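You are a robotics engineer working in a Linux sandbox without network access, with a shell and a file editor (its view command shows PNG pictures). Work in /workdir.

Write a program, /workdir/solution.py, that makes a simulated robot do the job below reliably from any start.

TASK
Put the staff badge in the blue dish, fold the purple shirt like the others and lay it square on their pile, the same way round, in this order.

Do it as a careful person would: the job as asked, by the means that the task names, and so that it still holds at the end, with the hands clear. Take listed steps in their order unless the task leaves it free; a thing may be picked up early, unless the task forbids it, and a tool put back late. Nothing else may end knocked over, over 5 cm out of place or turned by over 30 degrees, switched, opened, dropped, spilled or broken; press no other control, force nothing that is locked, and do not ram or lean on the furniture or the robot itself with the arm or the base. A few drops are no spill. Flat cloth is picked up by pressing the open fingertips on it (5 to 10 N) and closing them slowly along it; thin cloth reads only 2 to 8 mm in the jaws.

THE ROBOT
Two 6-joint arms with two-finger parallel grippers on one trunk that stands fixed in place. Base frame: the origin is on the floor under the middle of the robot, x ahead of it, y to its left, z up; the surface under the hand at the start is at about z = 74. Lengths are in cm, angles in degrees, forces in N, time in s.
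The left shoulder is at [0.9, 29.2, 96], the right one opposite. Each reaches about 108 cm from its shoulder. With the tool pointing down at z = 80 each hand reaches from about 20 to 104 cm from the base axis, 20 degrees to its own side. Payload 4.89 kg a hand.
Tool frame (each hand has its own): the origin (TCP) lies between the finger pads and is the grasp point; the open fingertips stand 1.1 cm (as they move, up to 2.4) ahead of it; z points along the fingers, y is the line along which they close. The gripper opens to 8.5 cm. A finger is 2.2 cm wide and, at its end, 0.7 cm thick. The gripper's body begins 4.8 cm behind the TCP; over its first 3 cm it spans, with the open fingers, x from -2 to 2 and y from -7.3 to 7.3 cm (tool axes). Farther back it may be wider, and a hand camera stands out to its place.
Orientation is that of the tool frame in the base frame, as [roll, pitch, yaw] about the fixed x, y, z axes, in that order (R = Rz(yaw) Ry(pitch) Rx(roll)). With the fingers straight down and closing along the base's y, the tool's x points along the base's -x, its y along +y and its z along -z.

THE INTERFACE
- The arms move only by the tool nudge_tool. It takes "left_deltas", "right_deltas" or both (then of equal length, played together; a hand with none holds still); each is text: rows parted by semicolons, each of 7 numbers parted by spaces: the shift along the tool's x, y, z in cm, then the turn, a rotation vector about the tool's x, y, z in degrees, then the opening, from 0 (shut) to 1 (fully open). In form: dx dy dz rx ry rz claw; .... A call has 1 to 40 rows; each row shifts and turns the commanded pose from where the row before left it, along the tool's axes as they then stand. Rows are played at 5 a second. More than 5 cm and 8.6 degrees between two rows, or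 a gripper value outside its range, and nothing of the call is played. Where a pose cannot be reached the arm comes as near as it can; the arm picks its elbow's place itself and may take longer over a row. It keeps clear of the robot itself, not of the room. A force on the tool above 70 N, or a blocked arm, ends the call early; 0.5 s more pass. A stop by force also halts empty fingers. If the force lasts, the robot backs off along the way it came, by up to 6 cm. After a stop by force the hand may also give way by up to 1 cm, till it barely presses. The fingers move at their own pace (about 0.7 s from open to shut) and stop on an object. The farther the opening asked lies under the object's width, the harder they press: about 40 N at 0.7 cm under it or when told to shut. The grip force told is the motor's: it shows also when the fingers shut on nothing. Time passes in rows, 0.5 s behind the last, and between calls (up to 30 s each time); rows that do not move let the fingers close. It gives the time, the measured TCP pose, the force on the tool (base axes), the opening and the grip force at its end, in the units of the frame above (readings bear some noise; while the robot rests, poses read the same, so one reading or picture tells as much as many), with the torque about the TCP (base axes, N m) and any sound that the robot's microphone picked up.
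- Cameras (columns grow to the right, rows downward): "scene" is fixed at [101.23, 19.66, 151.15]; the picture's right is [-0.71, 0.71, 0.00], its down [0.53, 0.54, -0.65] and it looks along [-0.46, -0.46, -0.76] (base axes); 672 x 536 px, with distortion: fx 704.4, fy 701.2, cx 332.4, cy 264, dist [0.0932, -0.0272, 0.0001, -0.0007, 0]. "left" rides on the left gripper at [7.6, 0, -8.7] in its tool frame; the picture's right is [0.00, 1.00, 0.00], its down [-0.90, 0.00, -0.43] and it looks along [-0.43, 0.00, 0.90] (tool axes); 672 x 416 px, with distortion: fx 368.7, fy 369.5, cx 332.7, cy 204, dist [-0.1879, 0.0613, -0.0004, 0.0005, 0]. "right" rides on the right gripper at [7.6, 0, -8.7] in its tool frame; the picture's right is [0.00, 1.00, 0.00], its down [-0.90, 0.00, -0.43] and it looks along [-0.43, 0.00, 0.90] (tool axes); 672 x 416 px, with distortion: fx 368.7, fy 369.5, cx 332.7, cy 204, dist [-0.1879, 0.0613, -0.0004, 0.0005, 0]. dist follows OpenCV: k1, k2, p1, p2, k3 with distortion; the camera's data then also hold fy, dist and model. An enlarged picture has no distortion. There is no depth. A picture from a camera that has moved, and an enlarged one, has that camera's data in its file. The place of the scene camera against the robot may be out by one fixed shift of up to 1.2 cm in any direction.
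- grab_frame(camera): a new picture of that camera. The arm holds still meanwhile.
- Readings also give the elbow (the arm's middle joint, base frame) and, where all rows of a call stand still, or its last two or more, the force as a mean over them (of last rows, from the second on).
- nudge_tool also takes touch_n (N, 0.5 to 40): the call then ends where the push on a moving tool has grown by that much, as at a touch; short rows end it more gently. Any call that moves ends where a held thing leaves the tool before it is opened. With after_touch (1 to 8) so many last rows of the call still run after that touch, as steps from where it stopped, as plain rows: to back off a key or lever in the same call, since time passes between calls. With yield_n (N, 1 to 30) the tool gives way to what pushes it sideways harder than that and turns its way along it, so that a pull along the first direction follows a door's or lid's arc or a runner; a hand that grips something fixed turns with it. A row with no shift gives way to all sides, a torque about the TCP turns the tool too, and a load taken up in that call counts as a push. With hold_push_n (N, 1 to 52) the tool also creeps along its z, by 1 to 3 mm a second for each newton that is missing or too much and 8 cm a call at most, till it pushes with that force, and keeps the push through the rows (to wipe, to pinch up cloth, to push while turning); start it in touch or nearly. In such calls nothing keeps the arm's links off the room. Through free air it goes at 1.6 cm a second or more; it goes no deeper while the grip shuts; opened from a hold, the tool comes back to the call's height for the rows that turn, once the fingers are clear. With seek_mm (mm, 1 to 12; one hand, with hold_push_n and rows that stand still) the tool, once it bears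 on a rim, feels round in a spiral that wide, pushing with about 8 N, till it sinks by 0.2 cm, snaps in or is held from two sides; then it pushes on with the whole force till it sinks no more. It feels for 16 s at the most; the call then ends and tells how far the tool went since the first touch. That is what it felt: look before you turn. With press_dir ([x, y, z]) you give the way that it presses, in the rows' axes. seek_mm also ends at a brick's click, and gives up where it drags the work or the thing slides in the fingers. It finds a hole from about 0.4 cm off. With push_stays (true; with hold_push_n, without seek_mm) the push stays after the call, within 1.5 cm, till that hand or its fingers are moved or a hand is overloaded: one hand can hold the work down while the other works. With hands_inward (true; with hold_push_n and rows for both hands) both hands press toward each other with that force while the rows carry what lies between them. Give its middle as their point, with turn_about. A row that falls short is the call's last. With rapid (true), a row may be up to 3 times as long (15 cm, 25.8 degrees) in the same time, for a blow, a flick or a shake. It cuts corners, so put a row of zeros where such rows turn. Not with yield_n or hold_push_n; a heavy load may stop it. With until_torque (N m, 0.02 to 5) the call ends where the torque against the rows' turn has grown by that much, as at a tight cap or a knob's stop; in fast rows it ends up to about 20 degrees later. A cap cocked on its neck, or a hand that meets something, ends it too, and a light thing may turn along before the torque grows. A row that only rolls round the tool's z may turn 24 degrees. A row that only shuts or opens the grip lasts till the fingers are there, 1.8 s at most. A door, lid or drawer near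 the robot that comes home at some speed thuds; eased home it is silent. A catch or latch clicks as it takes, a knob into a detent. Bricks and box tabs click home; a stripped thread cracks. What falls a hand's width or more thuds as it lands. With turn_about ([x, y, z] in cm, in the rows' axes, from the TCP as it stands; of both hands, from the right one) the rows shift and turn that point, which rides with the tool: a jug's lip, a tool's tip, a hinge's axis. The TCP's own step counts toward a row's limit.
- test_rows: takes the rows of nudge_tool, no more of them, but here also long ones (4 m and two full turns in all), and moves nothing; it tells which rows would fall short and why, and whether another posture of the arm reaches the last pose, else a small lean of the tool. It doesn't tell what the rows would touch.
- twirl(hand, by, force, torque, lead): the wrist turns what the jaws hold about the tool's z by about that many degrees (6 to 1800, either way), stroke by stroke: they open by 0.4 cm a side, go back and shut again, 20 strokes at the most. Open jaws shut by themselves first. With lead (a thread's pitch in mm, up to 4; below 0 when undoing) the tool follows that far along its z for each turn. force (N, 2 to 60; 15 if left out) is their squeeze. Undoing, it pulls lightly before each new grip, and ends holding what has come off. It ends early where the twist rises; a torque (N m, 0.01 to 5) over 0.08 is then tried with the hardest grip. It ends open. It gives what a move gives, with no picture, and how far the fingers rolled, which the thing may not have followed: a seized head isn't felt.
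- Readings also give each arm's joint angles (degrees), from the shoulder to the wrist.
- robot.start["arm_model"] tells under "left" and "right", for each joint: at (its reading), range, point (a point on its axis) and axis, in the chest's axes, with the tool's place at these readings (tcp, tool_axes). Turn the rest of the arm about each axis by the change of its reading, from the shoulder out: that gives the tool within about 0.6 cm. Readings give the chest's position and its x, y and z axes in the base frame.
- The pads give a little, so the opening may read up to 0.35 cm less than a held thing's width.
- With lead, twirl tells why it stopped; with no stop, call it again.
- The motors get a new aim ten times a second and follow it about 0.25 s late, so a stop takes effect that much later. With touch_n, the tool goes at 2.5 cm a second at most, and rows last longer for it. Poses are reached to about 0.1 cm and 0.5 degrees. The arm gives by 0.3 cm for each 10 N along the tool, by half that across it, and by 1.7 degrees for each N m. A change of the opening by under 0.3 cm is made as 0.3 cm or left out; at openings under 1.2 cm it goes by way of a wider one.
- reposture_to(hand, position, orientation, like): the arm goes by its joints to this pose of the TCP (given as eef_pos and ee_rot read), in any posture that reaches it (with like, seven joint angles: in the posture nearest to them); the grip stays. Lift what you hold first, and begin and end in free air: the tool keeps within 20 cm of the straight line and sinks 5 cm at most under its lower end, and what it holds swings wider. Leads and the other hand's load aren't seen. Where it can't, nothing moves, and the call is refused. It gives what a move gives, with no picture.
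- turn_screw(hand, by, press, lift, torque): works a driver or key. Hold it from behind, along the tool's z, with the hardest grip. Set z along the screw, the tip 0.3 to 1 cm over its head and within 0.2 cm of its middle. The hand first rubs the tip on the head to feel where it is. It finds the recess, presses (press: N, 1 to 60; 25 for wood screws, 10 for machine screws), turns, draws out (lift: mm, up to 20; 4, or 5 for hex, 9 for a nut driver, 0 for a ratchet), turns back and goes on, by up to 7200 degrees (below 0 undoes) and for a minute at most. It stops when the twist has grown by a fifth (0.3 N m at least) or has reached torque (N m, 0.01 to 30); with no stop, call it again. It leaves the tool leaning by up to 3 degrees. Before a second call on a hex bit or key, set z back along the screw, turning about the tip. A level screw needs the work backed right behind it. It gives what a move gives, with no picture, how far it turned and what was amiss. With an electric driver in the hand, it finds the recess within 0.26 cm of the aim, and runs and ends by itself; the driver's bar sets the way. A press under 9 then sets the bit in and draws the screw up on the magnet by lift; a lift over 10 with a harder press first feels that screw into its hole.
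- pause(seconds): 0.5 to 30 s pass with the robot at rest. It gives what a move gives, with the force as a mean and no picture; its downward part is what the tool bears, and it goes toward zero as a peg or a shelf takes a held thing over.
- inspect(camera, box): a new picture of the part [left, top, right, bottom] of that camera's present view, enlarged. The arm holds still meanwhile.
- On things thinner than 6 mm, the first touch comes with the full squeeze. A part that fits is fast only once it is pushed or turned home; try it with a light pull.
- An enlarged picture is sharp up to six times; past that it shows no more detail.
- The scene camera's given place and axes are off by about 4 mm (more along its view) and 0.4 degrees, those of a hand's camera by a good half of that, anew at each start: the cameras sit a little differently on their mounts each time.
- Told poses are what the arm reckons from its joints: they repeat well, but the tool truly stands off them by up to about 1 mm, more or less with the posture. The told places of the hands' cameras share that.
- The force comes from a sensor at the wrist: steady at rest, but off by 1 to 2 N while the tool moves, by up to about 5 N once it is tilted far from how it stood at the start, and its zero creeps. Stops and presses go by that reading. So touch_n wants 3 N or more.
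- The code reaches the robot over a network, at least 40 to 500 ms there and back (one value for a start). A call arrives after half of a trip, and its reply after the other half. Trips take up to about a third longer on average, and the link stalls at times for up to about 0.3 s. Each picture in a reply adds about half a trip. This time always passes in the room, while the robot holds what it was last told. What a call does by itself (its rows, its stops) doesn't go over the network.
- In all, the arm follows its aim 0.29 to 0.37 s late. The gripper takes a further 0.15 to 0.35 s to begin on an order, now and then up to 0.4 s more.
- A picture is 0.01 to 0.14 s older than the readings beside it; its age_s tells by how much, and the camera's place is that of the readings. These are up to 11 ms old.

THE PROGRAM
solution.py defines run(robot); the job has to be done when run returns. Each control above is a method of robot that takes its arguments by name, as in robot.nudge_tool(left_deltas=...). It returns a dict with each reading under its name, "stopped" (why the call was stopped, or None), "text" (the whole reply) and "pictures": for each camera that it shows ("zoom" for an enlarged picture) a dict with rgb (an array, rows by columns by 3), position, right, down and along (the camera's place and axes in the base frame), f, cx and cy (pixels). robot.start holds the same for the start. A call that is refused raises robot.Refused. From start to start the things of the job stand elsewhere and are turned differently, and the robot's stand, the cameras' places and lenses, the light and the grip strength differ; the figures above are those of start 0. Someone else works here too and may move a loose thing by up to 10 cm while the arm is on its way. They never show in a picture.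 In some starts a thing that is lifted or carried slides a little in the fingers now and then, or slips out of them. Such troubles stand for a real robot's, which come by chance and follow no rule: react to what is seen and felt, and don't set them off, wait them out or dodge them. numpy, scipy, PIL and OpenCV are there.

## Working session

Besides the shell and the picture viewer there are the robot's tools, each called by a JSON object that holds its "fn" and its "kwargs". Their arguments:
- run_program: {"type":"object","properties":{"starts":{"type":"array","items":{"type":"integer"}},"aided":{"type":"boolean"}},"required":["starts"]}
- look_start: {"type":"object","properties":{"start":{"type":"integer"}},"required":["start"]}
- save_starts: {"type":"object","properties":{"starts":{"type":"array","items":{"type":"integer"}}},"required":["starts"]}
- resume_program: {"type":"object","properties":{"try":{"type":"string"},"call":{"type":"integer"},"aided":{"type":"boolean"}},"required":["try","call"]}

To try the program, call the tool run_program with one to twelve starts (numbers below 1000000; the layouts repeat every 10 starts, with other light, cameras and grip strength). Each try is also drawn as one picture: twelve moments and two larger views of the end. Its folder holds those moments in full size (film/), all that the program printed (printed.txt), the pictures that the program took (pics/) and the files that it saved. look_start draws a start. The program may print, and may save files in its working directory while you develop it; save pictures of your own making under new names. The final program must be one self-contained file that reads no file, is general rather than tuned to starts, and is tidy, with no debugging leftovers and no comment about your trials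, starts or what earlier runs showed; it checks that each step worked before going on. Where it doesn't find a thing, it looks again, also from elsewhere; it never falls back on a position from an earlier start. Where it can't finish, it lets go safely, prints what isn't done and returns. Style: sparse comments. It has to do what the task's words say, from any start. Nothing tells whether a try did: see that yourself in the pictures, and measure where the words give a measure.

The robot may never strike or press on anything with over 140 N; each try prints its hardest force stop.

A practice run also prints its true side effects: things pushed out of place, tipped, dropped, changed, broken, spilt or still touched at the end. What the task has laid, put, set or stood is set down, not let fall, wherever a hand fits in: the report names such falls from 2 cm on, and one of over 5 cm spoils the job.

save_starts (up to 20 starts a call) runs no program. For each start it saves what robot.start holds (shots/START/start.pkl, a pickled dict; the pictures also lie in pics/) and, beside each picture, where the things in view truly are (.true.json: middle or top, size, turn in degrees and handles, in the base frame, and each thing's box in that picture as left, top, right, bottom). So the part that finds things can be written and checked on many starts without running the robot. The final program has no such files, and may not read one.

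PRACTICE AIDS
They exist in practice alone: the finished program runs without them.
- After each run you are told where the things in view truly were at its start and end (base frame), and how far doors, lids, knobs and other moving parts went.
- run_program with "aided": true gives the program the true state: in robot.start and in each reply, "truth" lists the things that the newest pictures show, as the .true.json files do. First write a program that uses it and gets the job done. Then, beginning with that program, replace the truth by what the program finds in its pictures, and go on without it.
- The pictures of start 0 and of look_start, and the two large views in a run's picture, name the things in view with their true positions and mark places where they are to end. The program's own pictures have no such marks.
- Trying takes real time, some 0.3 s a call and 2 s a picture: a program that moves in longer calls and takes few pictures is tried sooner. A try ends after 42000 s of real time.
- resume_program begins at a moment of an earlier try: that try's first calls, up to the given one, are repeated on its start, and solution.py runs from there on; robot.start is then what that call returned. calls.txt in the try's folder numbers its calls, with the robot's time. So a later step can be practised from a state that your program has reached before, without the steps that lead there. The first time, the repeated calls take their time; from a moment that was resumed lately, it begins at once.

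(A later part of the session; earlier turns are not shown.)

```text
 74.1) (72.0 0.4 74.8)) neck (56.9 -21.4 64.8) top 78.2
#86 t173 r4518 side hang || l (65.8 -11.9 130.0) w0.36 F(0.9 0.4 2.2) | r (77.7 -32.7 132.1) w0.40 F(1.1 0.3 -0.4)
    true own ((65.9 -9.4 132.0) (63.0 -8.3 87.4) (69.0 -17.8 75.3) (72.5 -13.7 117.5)) neck (66.6 -4.3 110.7) top 134.1
#90 t183 r5235 side laid || l (52.1 -19.9 78.4) w0.36 F(1.5 1.0 1.8) | r (62.4 -41.7 78.9) w0.40 F(0.4 0.2 0.5)
    true own ((52.2 -17.3 80.3) (68.0 -5.4 74.1) (66.6 -19.6 74.1) (64.5 -18.3 75.0)) neck (63.0 -4.5 74.3) top 82.0
mid (84.1 -15.3 74.1)
#94 t190 r5448 laid -15.8 (0.7 -0.6 -1.4 -1.8 -1.8 -1.7 -1.3) (34.0 34.8 35.5 36.6 36.5 33.9 21.2) || l (53.5 26.6 106.2) w8.53 F(-0.2 0.1 0.7) | r (77.2 -13.4 107.8) w8.53 F(0.5 0.1 0.2)
    true own ((59.3 -18.9 56.9) (67.9 -5.3 74.1) (66.4 -19.6 74.1) (63.2 -19.3 76.1)) neck (63.0 -3.5 74.2) top 79.1
#95 t190 r5450 cross (-15.8 -15.7 -14.9 -14.2 -13.6 -13.4) || l (53.5 26.6 106.2) w8.53 F(-0.2 0.1 0.7) | r (77.2 -13.4 107.8) w8.53 F(0.5 0.1 0.2)
#98 t200 r5782 pressed || l (78.0 -5.0 74.5) w5.65 F(0.3 0.8 2.4) | r (88.7 -28.1 74.5) w5.75 F(0.6 -0.9 4.0)
#99 t203 r6012 crease || l (76.8 -5.8 74.7) w0.80 F(0.2 -2.0 11.7) | r (87.4 -28.8 74.5) w0.71 F(1.8 0.9 9.8)
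#100 t204 r6101 raised || l (75.0 -6.8 80.0) w0.67 F(0.0 -0.1 -1.5) | r (85.5 -29.9 79.9) w0.63 F(0.6 0.6 -0.4)
    true own ((59.3 -18.2 57.1) (68.8 -4.5 74.2) (66.6 -19.3 74.1) (63.5 -18.9 76.1)) neck (63.4 -3.1 74.4) top 83.4
#103 t208 r6372 lifted || l (65.7 -12.6 110.5) w0.67 F(-0.1 -0.5 -0.7) | r (74.2 -36.0 110.6) w0.63 F(-0.3 0.3 -0.3)
    true own ((63.7 -10.4 74.2) (65.6 -8.1 102.8) (69.4 -18.1 92.2) (57.9 -22.3 66.7)) neck (61.9 -5.6 100.0) top 113.9
#107 t215 r6894 swung || l (88.9 14.4 126.1) w0.63 F(-0.4 0.9 0.9) | r (64.0 13.7 126.1) w0.48 F(1.8 -0.1 1.7)
    true own ((92.2 13.3 90.2) (94.2 12.6 119.5) (84.0 12.6 108.0) (83.1 14.9 80.7)) neck (95.3 18.4 116.3) top 129.4
#112 t225 r7887 draped || l (89.0 8.2 79.6) w0.63 F(-1.6 0.2 0.6) | r (64.2 7.6 79.6) w0.48 F(1.6 0.4 3.5)
#116 t232 r8149 top ((79.6 19.2) 36.4 29.0 4.1 0.9) ((79.5 19.3) 37.1 28.1 1.9 0.9) ((79.1 19.0) 35.4 27.4 1.5 0.9) || l (71.6 19.0 115.7) w8.53 F(0.3 0.2 0.5) | r (58.1 -33.2 104.2) w8.53 F(0.2 0.6 0.4)
    true own ((91.3 21.3 78.1) (93.6 15.9 78.1) (83.4 25.9 78.9) (83.0 18.3 78.0)) neck (96.7 19.4 78.1) top 82.5
    final {'centre': [78.1, 19.2, 79.2], 'top_z': 82.5}
#121 t245 r8207 end || l (49.9 20.7 87.5) w8.53 F(-1.2 -2.4 2.3) | r (58.0 -25.0 104.0) w8.53 F(0.7 0.5 0.4)

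start 78: the program ran to its end; ended at 224 s after 109 calls; force stops 0; side effects: none; picture: runs/022_start78/film.png
truly, at the start (base frame, cm): staff badge middle [68.3, -11.7, 74.8], turned -20.0 degrees; dish top [80.0, -58.9, 74.4], turned -119.0 degrees; purple work shirt middle [84.8, -29.8, 77.7], its own corners (two of the hem, then the upper outer ends) [[75.0, -33.8, 74.2], [84.3, -26.5, 74.3], [75.7, -18.5, 74.1], [80.0, -35.5, 74.1]], the middle of its top edge [95.5, -19.6, 74.2], 14% lying open; folded purple shirt middle [79.7, 18.9, 76.9], turned -89.0 degrees; folded purple shirt middle [81.5, 18.2, 74.9], turned -91.0 degrees; blue dish middle [80.0, -58.9, 75.2], turned -119.0 degrees
truly, at the end (base frame, cm): staff badge middle [80.2, -58.8, 75.2], turned -119.0 degrees; dish top [80.0, -58.9, 74.4], turned -119.0 degrees; purple work shirt middle [77.9, 19.7, 79.1], its own corners (two of the hem, then the upper outer ends) [[92.4, 21.4, 78.1], [92.0, 17.3, 78.1], [84.2, 26.4, 79.1], [83.2, 15.4, 78.0]], the middle of its top edge [96.5, 20.2, 78.1], 28% lying open; folded purple shirt middle [79.7, 18.9, 76.9], turned -89.0 degrees; folded purple shirt middle [81.5, 18.2, 74.9], turned -91.0 degrees; yellow tray middle [83.5, 45.5, 75.7], turned -90.0 degrees
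-22.8 66.2) top 78.6
#74 t153 r5087 side hang || l (65.7 -12.2 129.3) w0.44 F(-1.0 1.2 -1.9) | r (77.6 -33.1 133.7) w0.44 F(0.1 0.4 -2.0)
    true own ((66.8 -9.5 131.8) (63.1 -11.2 86.6) (68.8 -18.5 75.9) (74.5 -17.6 119.7)) neck (63.8 -5.4 110.9) top 135.7
#78 t162 r5774 side laid || l (52.7 -19.7 78.3) w0.44 F(-0.1 1.5 -1.1) | r (61.0 -42.7 78.9) w0.44 F(0.5 0.5 -0.1)
    true own ((53.8 -17.0 80.9) (68.5 -7.3 74.2) (67.6 -19.7 74.1) (65.8 -22.9 75.7)) neck (63.1 -5.3 74.2) top 82.4
mid (84.0 -15.5 74.0)
#82 t168 r6068 laid -16.3 (0.4 -0.7 -1.2 -1.5 -1.6 -1.6 -1.2) (33.4 34.3 35.2 36.5 35.7 34.1 22.0) || l (53.3 26.4 106.2) w8.48 F(-0.1 -0.7 0.2) | r (77.3 -13.5 108.0) w8.48 F(0.0 -0.4 0.1)
    true own ((58.7 -18.7 57.9) (68.5 -7.3 74.2) (67.6 -19.7 74.1) (63.3 -23.8 76.4)) neck (63.2 -5.0 74.2) top 77.2
#83 t168 r6070 cross (-16.6 -16.2 -15.5 -14.8 -14.4 -13.9) || l (53.3 26.4 106.2) w8.48 F(-0.1 -0.7 0.2) | r (77.3 -13.5 108.0) w8.48 F(0.0 -0.4 0.1)
#86 t179 r6409 pressed || l (78.8 -5.4 74.4) w4.28 F(-0.1 -0.6 6.1) | r (89.7 -28.3 74.5) w4.23 F(-0.5 0.3 5.4)
#87 t181 r6642 crease || l (77.2 -6.4 74.7) w0.65 F(3.6 1.2 10.9) | r (88.0 -29.2 74.7) w0.80 F(2.2 2.1 8.3)
#88 t183 r6876 raised || l (75.3 -7.5 80.1) w0.48 F(0.4 -0.6 -0.5) | r (86.2 -30.4 80.2) w0.71 F(0.1 -0.1 -1.2)
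    true own ((59.2 -18.4 57.2) (68.1 -7.4 74.1) (66.9 -20.0 74.1) (61.7 -24.0 76.5)) neck (62.6 -5.0 74.4) top 82.4
#91 t187 r7388 lifted || l (66.2 -13.2 110.7) w0.48 F(-0.5 -1.1 -1.0) | r (74.7 -36.5 110.7) w0.71 F(0.4 0.2 -1.2)
    true own ((63.9 -11.0 74.2) (65.5 -9.8 101.3) (69.7 -18.2 91.8) (58.2 -23.7 64.6)) neck (63.7 -6.7 98.4) top 113.0
#95 t195 r8043 swung || l (90.3 13.9 126.0) w0.48 F(-1.3 -0.4 -1.4) | r (65.5 13.3 126.0) w0.71 F(-0.4 0.6 2.2)
    true own ((92.5 9.0 89.8) (93.9 11.5 117.5) (85.5 11.9 107.4) (83.4 15.7 79.1)) neck (97.2 14.5 114.7) top 128.5
    SLOW #97 343 s
#100 t205 r9032 draped || l (88.9 7.9 79.6) w0.48 F(-0.3 0.1 -0.4) | r (64.2 7.3 79.5) w0.68 F(-1.4 1.9 3.8)
#104 t212 r9168 top ((79.4 19.6) 36.7 28.3 0.0 0.9) ((79.4 19.4) 36.8 27.9 0.9 0.9) ((79.0 18.7) 35.2 27.2 1.4 0.9) || l (71.5 18.7 115.5) w8.48 F(-0.2 -0.6 -0.2) | r (58.2 -34.6 104.1) w8.52 F(-0.1 0.2 -0.3)
    true own ((92.4 21.4 78.1) (92.0 17.3 78.1) (84.2 26.4 79.1) (83.2 15.4 78.0)) neck (96.5 20.2 78.1) top 82.2
    final {'centre': [77.9, 19.7, 79.1], 'top_z': 82.2}
#109 t224 r9216 end || l (49.9 20.4 87.4) w8.48 F(-0.3 0.5 -2.3) | r (58.0 -25.1 103.9) w8.52 F(0.3 0.2 -0.8)
```

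```bash
cd /workdir/dev; ls; wc -l core.py vis.py job.py hook.py x1.py; cat job.py
```

```text
base.py
cam.py
chk.py
chk4.py
chk5.py
core.py
core_v019.py
dbg.py
e1.py
e2.py
e3.py
e4.py
fake.py
fin.py
hook.py
job.py
job_v015.py
job_v017.py
job_v018.py
job_v019.py
job_v020.py
job_v021.py
kin.py
mk.py
mm.py
mont.py
ov.py
s1.py
st.py
st2.py
sv.py
t1.py
t2.py
t3.py
tb.py
th.py
up.py
vis.py
vis_v018.py
x1.py
x2.py
  180 core.py
  262 vis.py
  612 job.py
  101 hook.py
   30 x1.py
 1185 total


INSET = 3.0
SHIRT = 71.3
COLLAR_OUT = 10.6
CUFF_TO_HEM = 44.8
HANG_AXIS = vec(66, -7)
BODY = 47.6
SLANT = 120
NEAR = 18
CREASE = 5.1
PIN = 1.0
SHEAR = 0.0
SKEW = 1.65
SPAN = 25.3
DEPTH = 4.2
TILT = 8
LEAVE = [(1, 1, 0.6), (2.5, 4, 0)]
TILTS = [(-10, 40), (-10, 45), (-5, 45), (5, 45), (15, 50), (25, 55), (30, 55)]


def need(condition, otherwise):
    if not condition:
        raise Trouble(otherwise)


def first(candidates, score):
    """The first candidate that scores above zero, or else the best."""
    best, top = None, -math.inf
    for candidate in candidates:
        value = score(candidate)
        if value > 0:
            return candidate
        if value > top:
            best, top = candidate, value
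    return best


def together(*paths):
    """Joins lists of legs so that they are played side by side."""
    return [{k: v for leg in legs for k, v in leg.items()} for legs in itertools.zip_longest(*paths, fillvalue={})]


def drape(body, side):
    """The way of a held edge, as distances from its end and heights, that folds a hanging cloth under at body."""
    landing = 2 * body - side - 4
    return [(landing - 8, side + 15), (landing, side + 1), (body + 3, body + 3), (body - 2, body - 2.5),
            (16, 15.5), (9, 8.5), (4, 4.5), (0, 2.3)]


def within(inner, outer, slack):
    """Whether one rectangle lies inside another."""
    for axis, size in ((outer.yaw, outer.long), (outer.yaw + 90, outer.short)):
        a = math.radians(inner.yaw - axis)
        half = (inner.long * abs(math.cos(a)) + inner.short * abs(math.sin(a))) / 2
        if abs((inner.mid - outer.mid) @ along(axis)[:2]) + half > size / 2 + slack:
            return False
    return True


class Job(Rig):
    def note(self, *what):
        pass

    def clear(self, hand, *poses):
        return min(margin(hand, pose, self.wall) for pose in poses)

    def lookout(self, hand, shift=0.0):
        y = SIDE[hand] * 21 + shift
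        return (*aim(vec(52, y, 136), vec(88, y, 74)), JAW)

    def overhead(self, hand, x, y, height=50):
        """A view down on a spot of the table, from as near above it as the arm allows."""
        views = (aim(vec(x - back, y, self.table + height), vec(x + 5, y, self.table)) for back in range(14, 42, 2))
        return (*first(views, lambda pose: self.clear(hand, pose) - 1), JAW)

    def survey(self):
        """Finds the pile, the table's limits and its height."""
        for shift in (0, 14, min(0, self.pos["right"][1] + 21) / 2):
            self.go({h: self.lookout(h, shift) for h in HANDS})
            pics = [self.look(h) for h in HANDS]
            piles, heaps = zip(*(find_garments(p, 74) for p in pics))
            pile = piles[0] or piles[1]
            heap = heaps[0] if heaps[1] is None else heaps[1]
            if pile and heap is not None:
                break
        else:
            raise Trouble("the pile or the loose shirt is not in sight")
        self.pile_top = match_height(pics, pile.mid, 11, np.arange(68, 90, 0.25))[0]
        v, top = find_table(pics[0], self.pile_top - 3, heap)
        free = v.depth(top) * (np.hypot(v.x - 6, v.y - 42) < 86) * (v.y < pile.mid[1]) * (v.y > heap[1])
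        spot = vec(*v.best(free), self.pile_top + 0.5)
        self.go({"left": tips(spot + 8 * UP, down())}, {"left": tips(spot, down())})
        need(self.go({"left": tips(spot - 12 * UP, down())}, step=0.4, touch_n=4), "the table was not felt")
        self.table = self.tip("left")[2] + 0.03 * self.force("left")[2]
        self.edge, end = table_limits(*find_table(pics[1], self.table, heap))
        self.wall = end - 0.3
        self.feel_edge(spot[1])
        self.go({"left": (self.pos["left"] + vec(-2, 0, 20),)}, {"left": self.overhead("left", *pile.mid, 54)})
        pic = self.look("left")
        self.pile_top = match_height([pics[0], pic], pile.mid, 11, self.pile_top + np.arange(-2, 2, 0.1))[0] + 0.1
        v = TopView(pic, self.pile_top, around(pile.mid, 26))
        self.pile = v.squared(v.blobs(v.cloth, 300)[0])
        self.width_wanted, self.length_wanted = self.pile.short + 0.8, self.pile.long + 1.2
        self.beside_pile = self.pile.mid[1] - self.pile.short / 2 - 0.7
        self.heap = heap
        self.note("survey", self.table, self.edge, self.wall, self.pile_top, self.pile, heap)
        return pics

    def feel_edge(self, y):
        front = vec(self.edge - 4, y, self.table)
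        self.go({"left": (self.pos["left"] + 8 * UP,)}, *({"left": tips(front + z * UP, down())} for z in (8, -2)))
        need(self.go({"left": (self.pos["left"] + 6 * AHEAD,)}, step=0.3, touch_n=3.5), "the table's edge was not felt")
        self.note("edge", self.edge)
        self.edge = self.tip("left")[0] + 1.1
        self.go({"left": (self.pos["left"] - 1.5 * AHEAD,)})

    def bench(self):
        return (self.edge + 0.5, self.edge + 55), (self.wall, self.beside_pile)

    def near(self, point, half=17):
        (x0, x1), ys = around(point, half)
        return (max(x0, self.edge - 0.5), x1), ys

    def find_small_things(self, pics):
        """The badge and the dish; looks afresh, and from elsewhere, while one is missing."""
        badge = dish = None
        for shift in (None, 0, -8, 10):
            if shift is not None:
                self.go({"right": (self.pos["right"] + UP * max(0, self.table + 22 - self.pos["right"][2]),)},
                        {"right": self.lookout("right", max(shift, self.wall + 46))})
                pics = [self.look(c) for c in ("scene", "left", "right")]
            for pic in reversed(pics):
                badge = badge or find_badge(pic, self.table + 0.8, self.bench(), plain=bool(shift))
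                dish = dish or find_dish(pic, self.table, self.bench())
            if badge and dish:
                return badge, dish
        raise Trouble("the badge or the dish is not in sight")

    def over_dish(self, dish, lean):
        """The badge goes across the dish, the fingers leaning toward the wall to keep the wrist off it."""
        heading = (dish.yaw + 90) % 180 - 180
        at = vec(*dish.mid, self.table + 1.3)
        if lean > 0:
            options = [facing(heading, lean + more, 180) for more in (0, 4, 8, 12)]
        else:
            options = [facing(heading, more - lean) for more in (0, 4, 8)]
        return first((tips(at, r, 3.4) for r in options), lambda pose: self.clear("right", pose))

    def badge_grip(self, badge, dish):
        """A leaning grip that suits both the badge and the dish."""
        def pose(lean, heading):
            return tips(vec(*badge.mid, self.table + 0.95), facing(heading, abs(lean), 180 * (lean > 0)), 3.4)

        options = [(sign * lean, badge.yaw + half) for sign in (1, -1) for lean in (30, 36, 20) for half in (0, 180)]
        lean, heading = first(options, lambda o: min(
            self.clear("right", pose(*o), gaze(pose(*o)[1], vec(*badge.mid, self.table), 27)),
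            1 + self.clear("right", self.over_dish(dish, o[0])) - 10 * abs(
                abs(self.over_dish(dish, o[0])[1][2, 2]) - math.cos(math.radians(o[0])))))
        return pose(lean, heading), lean

    def close_look(self, finder, z, thing, pose, rise=0.2):
        """Looks at a thing from near, and follows it if it has been moved."""
        for _ in range(3):
            view = gaze(pose(thing)[1], vec(*thing.mid, self.table), 27, rise)
            if self.go({"right": view}):
                return None, None
            pic = self.look("right")
            seen = finder(pic, z, self.near(thing.mid))
            if seen is None or np.linalg.norm(seen.mid - thing.mid) < 3:
                return seen, pic
            thing = seen
        return None, None

    def take_badge(self, badge, dish):
        self.go({"right": (*gaze(self.badge_grip(badge, dish)[0][1], vec(*badge.mid, self.table), 27), 6.5)})
        badge, _ = self.close_look(lambda *a: find_badge(*a) or find_badge(*a, plain=True), self.table + 0.9, badge,
                                   lambda b: self.badge_grip(b, dish)[0])
        if badge is None:
            return None
        (p, r, _), lean = self.badge_grip(badge, dish)
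        self.note("badge", badge, lean)
        self.go({"right": (p + 8 * UP, r, 5.8 if within(badge, dish, 3) else 6.5)}, {"right": (p + 2.5 * UP,)})
        if self.go({"right": (p,)}, step=0.5, touch_n=7) and self.pos["right"][2] > p[2] + 1.2:
            return None
        self.go({"right": (None, None, 0.8)})
        return lean if 1.2 < self.width("right") < 4.2 else None

    def put_badge(self, dish, lean):
        """Gives the dish once the badge has been let go in it."""
        def held():
            return self.pos["right"] + self.rot["right"][:, 2] * reach(3.4)

        r = self.over_dish(dish, lean)[1]
        lane = vec(min(held()[0], self.edge + 10), (held()[1] + dish.mid[1]) / 2, self.table + 10)
        if self.go({"right": (self.pos["right"] + 5 * UP,), "step": 2.5}, {"right": tips(lane, r, 3.4)[:2]}):
            return None
        seen, pic = self.close_look(find_dish, self.table, dish, lambda d: self.over_dish(d, lean), 0.29)
        if seen is None and self.width("right") > 1.2:
            seen = next(filter(None, (find_dish(self.look(c), self.table, self.bench()) for c in ("left", "scene"))), None)
            seen = dish if seen is None or np.linalg.norm(seen.mid - dish.mid) < 2.5 else seen
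        if self.width("right") < 1.2:
            return None
        p, r, _ = self.over_dish(seen, lean)
        if pic:
            way, top = along(seen.yaw + 90), held() + 0.65 * UP
            p = p - way * np.clip((find_band(pic, top) - top) @ way, -1.5, 1.5)
        self.note("dish", seen, p)
        if self.go({"right": (p + 7 * UP, r)}, {"right": (p + 2.4 * UP,)}):
            return None
        self.go({"right": (p - UP,)}, step=0.4, touch_n=4)
        self.go({"right": (None, None, self.width("right") + 1.2)})
        self.go({"right": (self.pos["right"] + 4 * UP,), "step": 2}, {"right": (*gaze(r, vec(*seen.mid, self.table), 27), JAW)})
        return seen

    def stow_badge(self, pics):
        for _ in range(6):
            badge, self.dish = self.find_small_things(pics)
            lean = self.take_badge(badge, self.dish)
            dish = self.put_badge(self.dish, lean) if lean else None
            pics = []
            if dish:
                pic = self.look("right")
                self.dish = find_dish(pic, self.table, self.near(dish.mid)) or dish
                badge = find_badge(pic, self.table + 1.3, self.near(dish.mid), plain=True)
                self.note("placed", badge, self.dish)
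                if badge and within(badge, self.dish, -0.2):
                    return
            else:
                self.go({"right": (None, None, 6.5)})
        raise Trouble("the badge is not in the dish")

    def holding(self, *hands):
        return all(0.06 < self.width(h) < 2.2 for h in hands)

    def carry(self, *legs, step=4.5, most=14):
        """Moves with the cloth in both hands, and makes sure that it stays there."""
        stopped = self.go(*legs, step=step, most=most)
        need(not stopped and self.holding(*HANDS), "the shirt slipped or snagged")

    def pinch(self, grips, opening=4.5, lift=0.0):
        """Presses open fingertips on cloth and shuts them; grips maps a hand to a spot and an orientation."""
        low = {h: tips(vec(*spot, self.table + 0.3 + lift), r, opening) for h, (spot, r) in grips.items()}
        self.go({h: (p + 12 * UP, r, w) for h, (p, r, w) in low.items()}, {h: (p + 3 * UP,) for h, (p, _, _) in low.items()})
        self.go(low, step=0.5, touch_n=11)
        self.go({h: (self.pos[h] + 0.15 * UP, None, 0.0) for h in grips})
        return self.holding(*grips)

    def pick_shirt(self):
        self.go({"right": (self.pos["right"] + vec(0, 6, 6), None, JAW)},
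                {"right": self.overhead("right", self.heap[0] - 3, max(self.heap[1] + 8, self.wall + 26))})
        v = TopView(self.look("right"), self.table + 1.5, self.bench())
        blob = v.blobs(v.opened(v.cloth, 0.5), 150)[0]
        spots = find_lobe(v, blob)
        spot = spots[0] + 1.3 * unit(spots[0] - v.points(blob).mean(0))
        self.note("lobes", spots, spot)
        self.go({"left": self.watch(30)})
        return self.pinch({"right": (spot, down())})

    def watch(self, bearing):
        """The left hand's view of the hanging shirt."""
        r = facing(-bearing, 60)
        return vec(*HANG_AXIS, self.table + 43) - 38 * along(-bearing) - r @ CAM_AT, r, JAW

    def hang(self, twist):
        """Lifts the shirt clear and gives the ends that hang lowest."""
        top = tips(vec(*HANG_AXIS, self.table + 96), facing(20 + twist, 90))
        stopped = self.go({"right": top, "left": self.watch(104)}, {"rows": 3}, most=14)
        need(not stopped and self.holding("right"), "the shirt slipped or snagged")
        pics = [self.look("left")]
        for bearing in (82, 60):
            self.go({"left": self.watch(bearing)})
            pics.append(self.look("left"))
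        ends = hanging_ends(pics, HANG_AXIS)
        self.note("tips", ends)
        return ends

    def catch(self, end):
        """Takes a hanging end in the air, one finger going between it and the rest."""
        r, across = facing(end.heading, 60), along(end.heading + 90)
        p = end.point + 3.6 * UP + 0.7 * along(end.heading)
        self.go({"left": (p - 11 * r[:, 2] - 8 * along(end.heading), r, JAW)}, {"left": (p - 11 * r[:, 2] - 2 * along(end.heading),)})
        v = SideView(self.look("left"), end.point, end.heading)
        i = min(v.ends(), key=lambda k: np.linalg.norm(v.point(k) - end.point), default=None)
        if i is not None and np.linalg.norm(v.point(i) - end.point) < 4:
            sides = np.clip(v.s[v.lobe(i, 3.0)], v.s[i] - 3.2, v.s[i] + 3.2)
            out = np.sign((end.point[:2] - HANG_AXIS) @ across[:2])
            p = p + across * out * max(sides.mean() * out, (sides * out).min() + JAW / 2 - 0.9)
            self.note("catch", v.point(i), sides, p)
        self.go({"left": (p - 7 * r[:, 2],)}, {"left": (p,)}, step=3)
        self.go({"left": (p + 0.4 * r[:, 2], None, 0.0)}, {"rows": 4})
        return self.holding("left")

    def half_span(self):
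        return (self.tip("left")[1] - self.tip("right")[1]) / 2

    def pair(self, x, z, half, rots, drop=0.0, **leg):
        """A leg for both hands, their fingertips side by side; z counts from the table, and the left is lower by drop."""
        return {h: tips(vec(x, self.lane + SIDE[h] * half, self.table + z - SIDE[h] * drop / 2), rots[h]) for h in HANDS} | leg
< truncated lines 348-417 >
...front edge at y; below zero where it ends short of the edge."""
        v = self.lip(pic)
        hang = self.table + 0.6 - np.median(v.low[abs(self.lane + v.s - y) < 1.2])
        if hang < 1.0:
            top = TopView(pic, self.table, ((self.edge - 2, self.edge + 12), (y - 1, y + 1)))
            hang = self.edge - top.x[top.cloth].min(initial=self.edge + 12)
        return hang

    def hem_corners(self, hands):
        """For each hand the y of a spot inside its hem corner, and the overhang there."""
        corners = {}
        for h, pic in self.front_pictures(hands).items():
            v = self.lip(pic)
            end = (SIDE[h] * v.s[v.low < self.table - 0.6]).max(initial=0)
            y = self.lane + SIDE[h] * ((end if end > 17 else 22) - INSET)
            corners[h] = y, self.overhang(pic, y)
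        return corners

    def shift_hem(self, corners):
        """Pulls hem corners along the table until a finger's length hangs over the edge."""
        self.go({h: (self.pos[h] + vec(8, 0, 4),) for h in corners})
        self.pinch({h: (vec(self.edge + 3 - min(hang, 0), y), down()) for h, (y, hang) in corners.items()}, 4.0)
        self.go({h: (self.pos[h] + UP,) for h in corners},
                {h: (self.pos[h] + vec(hang - 4.2, 0, 1),) for h, (_, hang) in corners.items()}, step=2)
        self.let_go(corners)

    def let_go(self, hands, opening=3.0, back=8.0):
        self.go({h: (self.pos[h] - 0.3 * self.rot[h][:, 2], None, opening) for h in hands},
                {**{h: (self.pos[h] - 1.2 * self.rot[h][:, 2],) for h in hands}, "rows": 3},
                {h: (self.pos[h] - back * self.rot[h][:, 2],) for h in hands})

    def hook(self, hand, y, hang, roll):
        """Legs that hook one finger under cloth that hangs over the edge and lift it as the jaws shut."""
        def poses(r):
            normal = r[:, 1] * np.sign(r[2, 1])
            deep = np.clip(hang + 1.3, 4.2, JAW * normal[2] - 0.6)
            face = -0.6 - 1.1 * abs(r[0, 0])
            lower = [(-6, 3, JAW), (-5, -deep, JAW), (face + 1.9, -deep, JAW), (face + 1.7, -3.9, JAW),
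                     (face, -3.0, JAW), (face, -1.2, JAW / 2), (face, 0.4, 0)]
            return [tips(vec(self.edge + x, y, self.table + z) + normal * w / 2, r, w) for x, z, w in lower]

        options = (facing(heading, lean, roll) for lean in (70, 65, 60, 55) for heading in (0, -10, -20, -30, -40, -50))
        path = first(map(poses, options), lambda p: self.clear(hand, *p))
        paces = ({}, {}, {"step": 3}, {"step": 1.5}, {"rows": 2}, {"rows": 3}, {"rows": 3})
        return [{hand: pose, **pace} for pose, pace in zip(path, paces)] + [{"rows": 3}]

    def take_hem(self):
        """Gives how far inside the hem each hand holds it."""
        for tries_left in range(4, -1, -1):
            corners = self.hem_corners(HANDS)
            self.note("hem", corners)
            hangs = [hang for _, hang in corners.values()]
            need(min(hangs) > -10 and max(hangs) < 16, "the hem does not lie at the table's edge")
            if min(hangs) < 1.6 or max(hangs) > (6.5 if tries_left > 2 else 7.2):
                self.shift_hem(corners)
                continue
            stopped = self.go(*together(*(self.hook(h, *c, -SIDE[h] * 90) for h, c in corners.items())))
            self.note("edge grasp")
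            if not stopped and self.holding(*HANDS):
                return vec(*hangs) - 0.6
            self.let_go(HANDS, 6.0, 12)
        raise Trouble("the hem could not be taken")

    def lay_face_down(self, depths):
        """From the hem: lays the shirt chest down, the shoulders over the front edge, and folds the hem up to them."""
        e, half, drop = self.edge, self.half_span(), 0.5 * (depths[0] - depths[1]) + 0.3
        length = SHIRT - depths.mean() - COLLAR_OUT
        self.fold = fold = e - COLLAR_OUT + self.length_wanted
        panel = e + length - fold - 4.4
        rots = self.leaning(60, [(e - 6, length, half), (e + 4, 68, half), (fold + 4.5, panel + 4, half), (e + 24, 46, half)], 90)
        low = self.leaning(55, [(fold - panel, 2, half), (fold - 8, 14, half)], 90)

        def at(x, z, **leg):
            return self.pair(x, z, half, low if z < 16 else rots, drop * (z > 2), **leg)

        self.carry({h: (self.pos[h] + vec(1, 0, 8),) for h in HANDS}, at(e + 10, 30), at(e + 4, 68))
        self.note("hem hang")
        self.carry(at(e - 6, 66, step=2.5), at(e - 6, length - 1, step=3), at(e + 5, length - 1), step=3.5)
        self.note("edge contact")
        self.carry(*(at(e + length - lag(z, 7), z) for z in (48, 38)), at(fold + 4.5, panel + 4),
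                   *(at(fold - panel + lag(z), z) for z in (panel - 2, 14, 7, 1.8)), step=3.5)
        self.note("hem laid")
        self.let_go(HANDS)

    def reaching(self, hand, point, r, opening=0.0, toward=None):
        """The fingertips at a point, leaned from orientation r as far as the arm's reach needs."""
        if toward is None:
            toward = math.degrees(math.atan2(point[1] - SIDE[hand] * 42, point[0] - 6))
        return first((tips(point, turn(along(toward - 90), lean) @ r, opening) for lean in range(0, 60, 3)),
                     lambda pose: self.clear(hand, pose) - 0.8)

    def flat_shirt(self, pic, origin, heading):
        """The points of the shirt on the table, as distances from an origin along a heading and to its left."""
        v = TopView(pic, self.table + 1.2, ((self.edge - 1, self.edge + 48), (self.lane - 30, self.beside_pile - 1.2)))
        blobs = v.blobs(v.opened(v.cloth, 0.5), 300)
        need(blobs, "the shirt is not in sight")
        points = v.points(blobs[0]) - origin[:2]
        return points @ along(heading)[:2], points @ along(heading + 90)[:2]

    def rim_pinch(self, hand, rim, inward, depth, yaw, tilt, toward=None):
        """The pose for a pinch across the cloth's rim, the outer fingertip pressing on the table."""
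        opening = (depth + 1.0) / math.cos(math.radians(tilt))
        spot = vec(*rim[:2], self.table) + (depth - 1.0) / 2 * along(inward)
        r = self.reaching(hand, spot + UP, down(yaw, tilt, inward), opening, toward)[1]
        return tips(spot + UP * (1.1 * abs(r[2, 0]) + opening / 2 * abs(r[2, 1]) - 0.2), r, opening)

    def press(self, poses):
        for h, pose in poses.items():
            self.go({h: pose}, step=0.5, touch_n=12)
        self.note("pressed")

    def take_side(self):
        """The left hand hooks the left shoulder, the right hand pinches the corner behind it."""
        def hook():
            return self.hook("left", self.lane + out, self.overhang(pic, self.lane + out), 90)

        pic = self.front_pictures(["left"])["left"]
        # The shoulder slopes up behind the hem; it is hooked where enough of it still hangs over.
        out = np.clip(min(u + (self.overhang(pic, self.lane + u) - 4.5) / 0.6 for u in range(13, 18)), 16, 21)
        self.note("overhangs", [self.overhang(pic, self.lane + u) for u in (0, 4, 7, 10, 14, 17, 20, 23, 26)], out)
        self.go({"left": (self.pos["left"] + vec(0, 16, 0),)})
        self.go({"right": self.overhead("right", self.fold - 14, self.lane + 10, 42)})
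        s, t = self.flat_shirt(self.look("right"), vec(self.fold, self.lane), 0)
        fold = np.median([s[abs(t - u) < 1].max(initial=-99) for u in range(-8, 9, 2)]) - 0.2
        need(abs(fold) < 4, "the cross fold is out of place")
        rim = np.median([t[abs(s - fold + d) < 0.3].max(initial=0) for d in (1.5, 2, 2.6, 3.2, 4)])
        need(18 < rim < 29, "the doubled shirt does not lie straight")
        corner = vec(self.fold + fold - 2.4, min(self.lane + rim, self.beside_pile - 3.4))
        p, r, opening = pose = self.rim_pinch("right", corner, -90, 3.0, 0, 6, 0)
        self.note("rim", rim, self.fold + fold - self.edge)
        self.go(*together([{"right": (p + 12 * UP, r, opening)}, {"right": (p + 3 * UP,)}], hook()))
        self.note("hooked")
        if self.width("left") < 0.32:
            self.let_go(["left"], 6.0)
            out -= 2
            self.go(*hook())
        self.press({"right": pose})
        self.go({"right": (self.pos["right"] + 0.15 * UP, None, 0.0)})
        self.note("corner")
        need(self.holding(*HANDS), "the side could not be taken")
        return {"left": out - SKEW, "right": corner[1] - 3.4 - self.lane}

    def fold_on_table(self, grips):
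        """Lifts the shirt by its side and drapes it chest up, the other side folded under; gives the crease's middle."""
        span = (self.tip("right") - self.tip("left"))[0] - 0.3
        start, held = (self.tip("left") + self.tip("right")) / 2, dict(self.rot)
        grip = np.mean(list(grips.values()))
        crease = vec(self.edge + NEAR, self.beside_pile - 9.5, self.table) - span / 2 * along(SLANT)
        inward = along(SLANT + 90)
        body = grip + self.width_wanted / 2 + CREASE
        end = crease + (body - 2.4) * inward

        def both(mid, heading, roll=90, pull=UP):
            spots = {h: mid + SIDE[h] * span / 2 * along(heading) + pull * (grips[h] - grip) * roll / 90 for h in HANDS}
            return {"left": tips(spots["left"], turn(UP, heading - 180) @ held["left"] @ turn(UP, roll)),
                    "right": self.reaching("right", spots["right"], down(heading - 180))}

        path = [end - u * inward + z * UP for u, z in drape(body, grip + BODY / 2)]
        rise = vec(*start[:2], self.table + 40) + vec(-2, -14, 0)
        self.carry({"left": (self.pos["left"] + vec(0, -1, 5), held["left"] @ turn(UP, 30)), "right": (self.pos["right"] + vec(0, -1, 5),)},
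                   both(start + vec(0, -7, 20), 180, 75), both(rise, 165), both(path[0], SLANT), {"rows": 2}, step=4, most=11)
        self.note("side hang")
        self.carry(*(both(p, SLANT) for p in path[1:4]), *(both(p, SLANT, 90, unit(p - crease)) for p in path[4:-1]), step=3, most=11)
        self.note("side laid")
        self.let_go(HANDS, 3.5, 11)
        return crease

    def take_crease(self, mid):
        """Pinches both ends of the crease that lies about a point."""
        outward = along(SLANT - 90)
        self.go({"left": (self.pos["left"] + vec(0, 0, 16),), "right": (self.pos["right"] + vec(5, -3, 16),)},
                {"left": self.overhead("left", self.edge, self.beside_pile + 22, 42),
                 "right": self.overhead("right", mid[0], mid[1] + 2, 44)})
        s, t = self.flat_shirt(self.look("right"), mid, SLANT)

        def rim(at):
            return np.median([t[abs(s - at - d) < 0.3].min(initial=99) for d in (-1, -0.5, 0, 0.5, 1)])

        fold = np.median([s[abs(t - rim(-6) - d) < 0.4].min(initial=99) for d in range(3, 9)])
        spots = {"right": fold + 2.4, "left": fold + 2.4 + SPAN}
        self.note("laid", fold, [rim(fold + d) for d in (2.4, 8, 14, 20, 26, 30, 33)], [s[abs(t - rim(10) - d) < 0.5].max(initial=0) - fold for d in (1, 3, 5, 7, 9, 14, 21)])
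        self.note("cross", [s[abs(t - rim(-6) - d) < 0.4].min(initial=99) for d in (3, 6, 10, 14, 18, 22)])
        need(all(abs(rim(at)) < 7 for at in spots.values()), "the side fold is out of place")
        poses = {h: self.rim_pinch(h, mid + at * along(SLANT) - rim(at) * outward, SLANT + 90, DEPTH, SLANT, TILT)
                 for h, at in spots.items()}
        self.go({h: (p + 14 * UP, r, w) for h, (p, r, w) in poses.items()}, {h: (p + 4 * UP,) for h, (p, _, _) in poses.items()})
        self.press(poses)
        # The hands follow their outer fingers, so that the inner ones keep all the layers pinned.
        self.go({h: (self.pos[h] + 0.15 * UP - PIN * poses[h][2] / 2 * outward, None, 0.0) for h in HANDS} | {"rows": 6}, {"rows": 2})
        self.note("crease")
        need(self.holding(*HANDS), "the crease could not be taken")

    def fold_on_pile(self):
        """Swings the shirt round by its crease and drapes it on the pile, which makes the second side fold."""
        pile, width = self.pile, self.width_wanted
        span = np.linalg.norm((self.tip("left") - self.tip("right"))[:2]) - 0.5
        start, inward = (self.tip("left") + self.tip("right")) / 2, along(pile.yaw + 90)
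        held = (DEPTH - 1) / 2 + 0.8 * PIN * (DEPTH + 1) / 2 + 0.2
        end = vec(*pile.mid, self.pile_top) + (span / 2 + 2.5 - pile.long / 2) * along(pile.yaw) - (width / 2 - held) * inward

        def both(mid, heading, *tilts):
            return {h: self.reaching(h, mid + SIDE[h] * span / 2 * along(heading), down(heading, tilt, heading + 90))
                    for h, tilt in zip(HANDS, tilts)}

        path = [end + u * inward + z * UP + SHEAR * min(1, (z - 2) / 22) * along(pile.yaw)
                for u, z in drape(width - held + 0.9, (width + BODY) / 2 - held - 1.0)]
        back = along(SLANT + 90)
        rise = start + 14 * back + 36 * UP
        self.carry({h: (self.pos[h] + 2 * back + 6 * UP,) for h in HANDS}, step=3.5)
        self.note("raised")
        self.carry(both(start + 8 * back + 20 * UP, SLANT, 0, 0),
                   both(rise, SLANT - 10, 0, 5), step=3.5, most=9)
        self.note("lifted")
        top = vec(*rise[:2], path[0][2])
        self.carry(*(both(top + (path[0] - top) * f ** 2, SLANT + f * (pile.yaw - SLANT), -10 * f, 35 * f) for f in (0.3, 0.55, 0.8, 1)),
                   {"rows": 2}, step=4, most=9)
        self.note("swung")
        self.carry(*(both(p, pile.yaw, *tilts) for p, tilts in zip(path[1:], TILTS)), step=2.5, most=9)
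        self.note("draped")
        p, out = dict(self.pos), {h: -self.rot[h][:, 2] for h in HANDS}

        def leave(back, aside, up):
            return {h: self.reaching(h, p[h] + (back - reach(2.6)) * out[h] - aside * inward + up * UP, self.rot[h], 2.6) for h in HANDS}

        self.go({h: (p[h] + 0.6 * UP, None, 2.6) for h in HANDS}, {"rows": 2},
                *(leave(*way) | {"rows": 3} for way in LEAVE), most=9)
        self.go(leave(3, 7, 12))

    def check_pile(self):
        self.go({"right": tips(vec(self.edge - 2, self.lane - 10, self.table + 30), down(), JAW),
                 "left": self.overhead("left", *self.pile.mid, 52)})
        v = TopView(self.look("left"), self.pile_top + 2, around(self.pile.mid, 26))
        blobs = v.blobs(v.opened(v.cloth, 0.5), 300)
        self.note("top", blobs and v.box(blobs[0]), blobs and v.squared(blobs[0]), self.pile)
        need(blobs and within(v.box(blobs[0]), self.pile, 3.0), "the shirt does not lie square on the pile")

    def set_down(self):
        """Lowers what the hands still hold onto the table, lets go and draws back."""
        high = [h for h in HANDS if self.holding(h) and self.tip(h)[2] > self.table + 10]
        if high:
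            spots = {h: vec(self.edge + 20, self.lane + SIDE[h] * 13, self.table) for h in high}
            self.go(*({h: self.reaching(h, p + z * UP, down()) for h, p in spots.items()} for z in (35, 8)), most=12)
        self.let_go(HANDS, 6.0)
        self.go({h: (self.pos[h] + UP * max(0, self.pile_top + 20 - self.pos[h][2]),) for h in HANDS})
```

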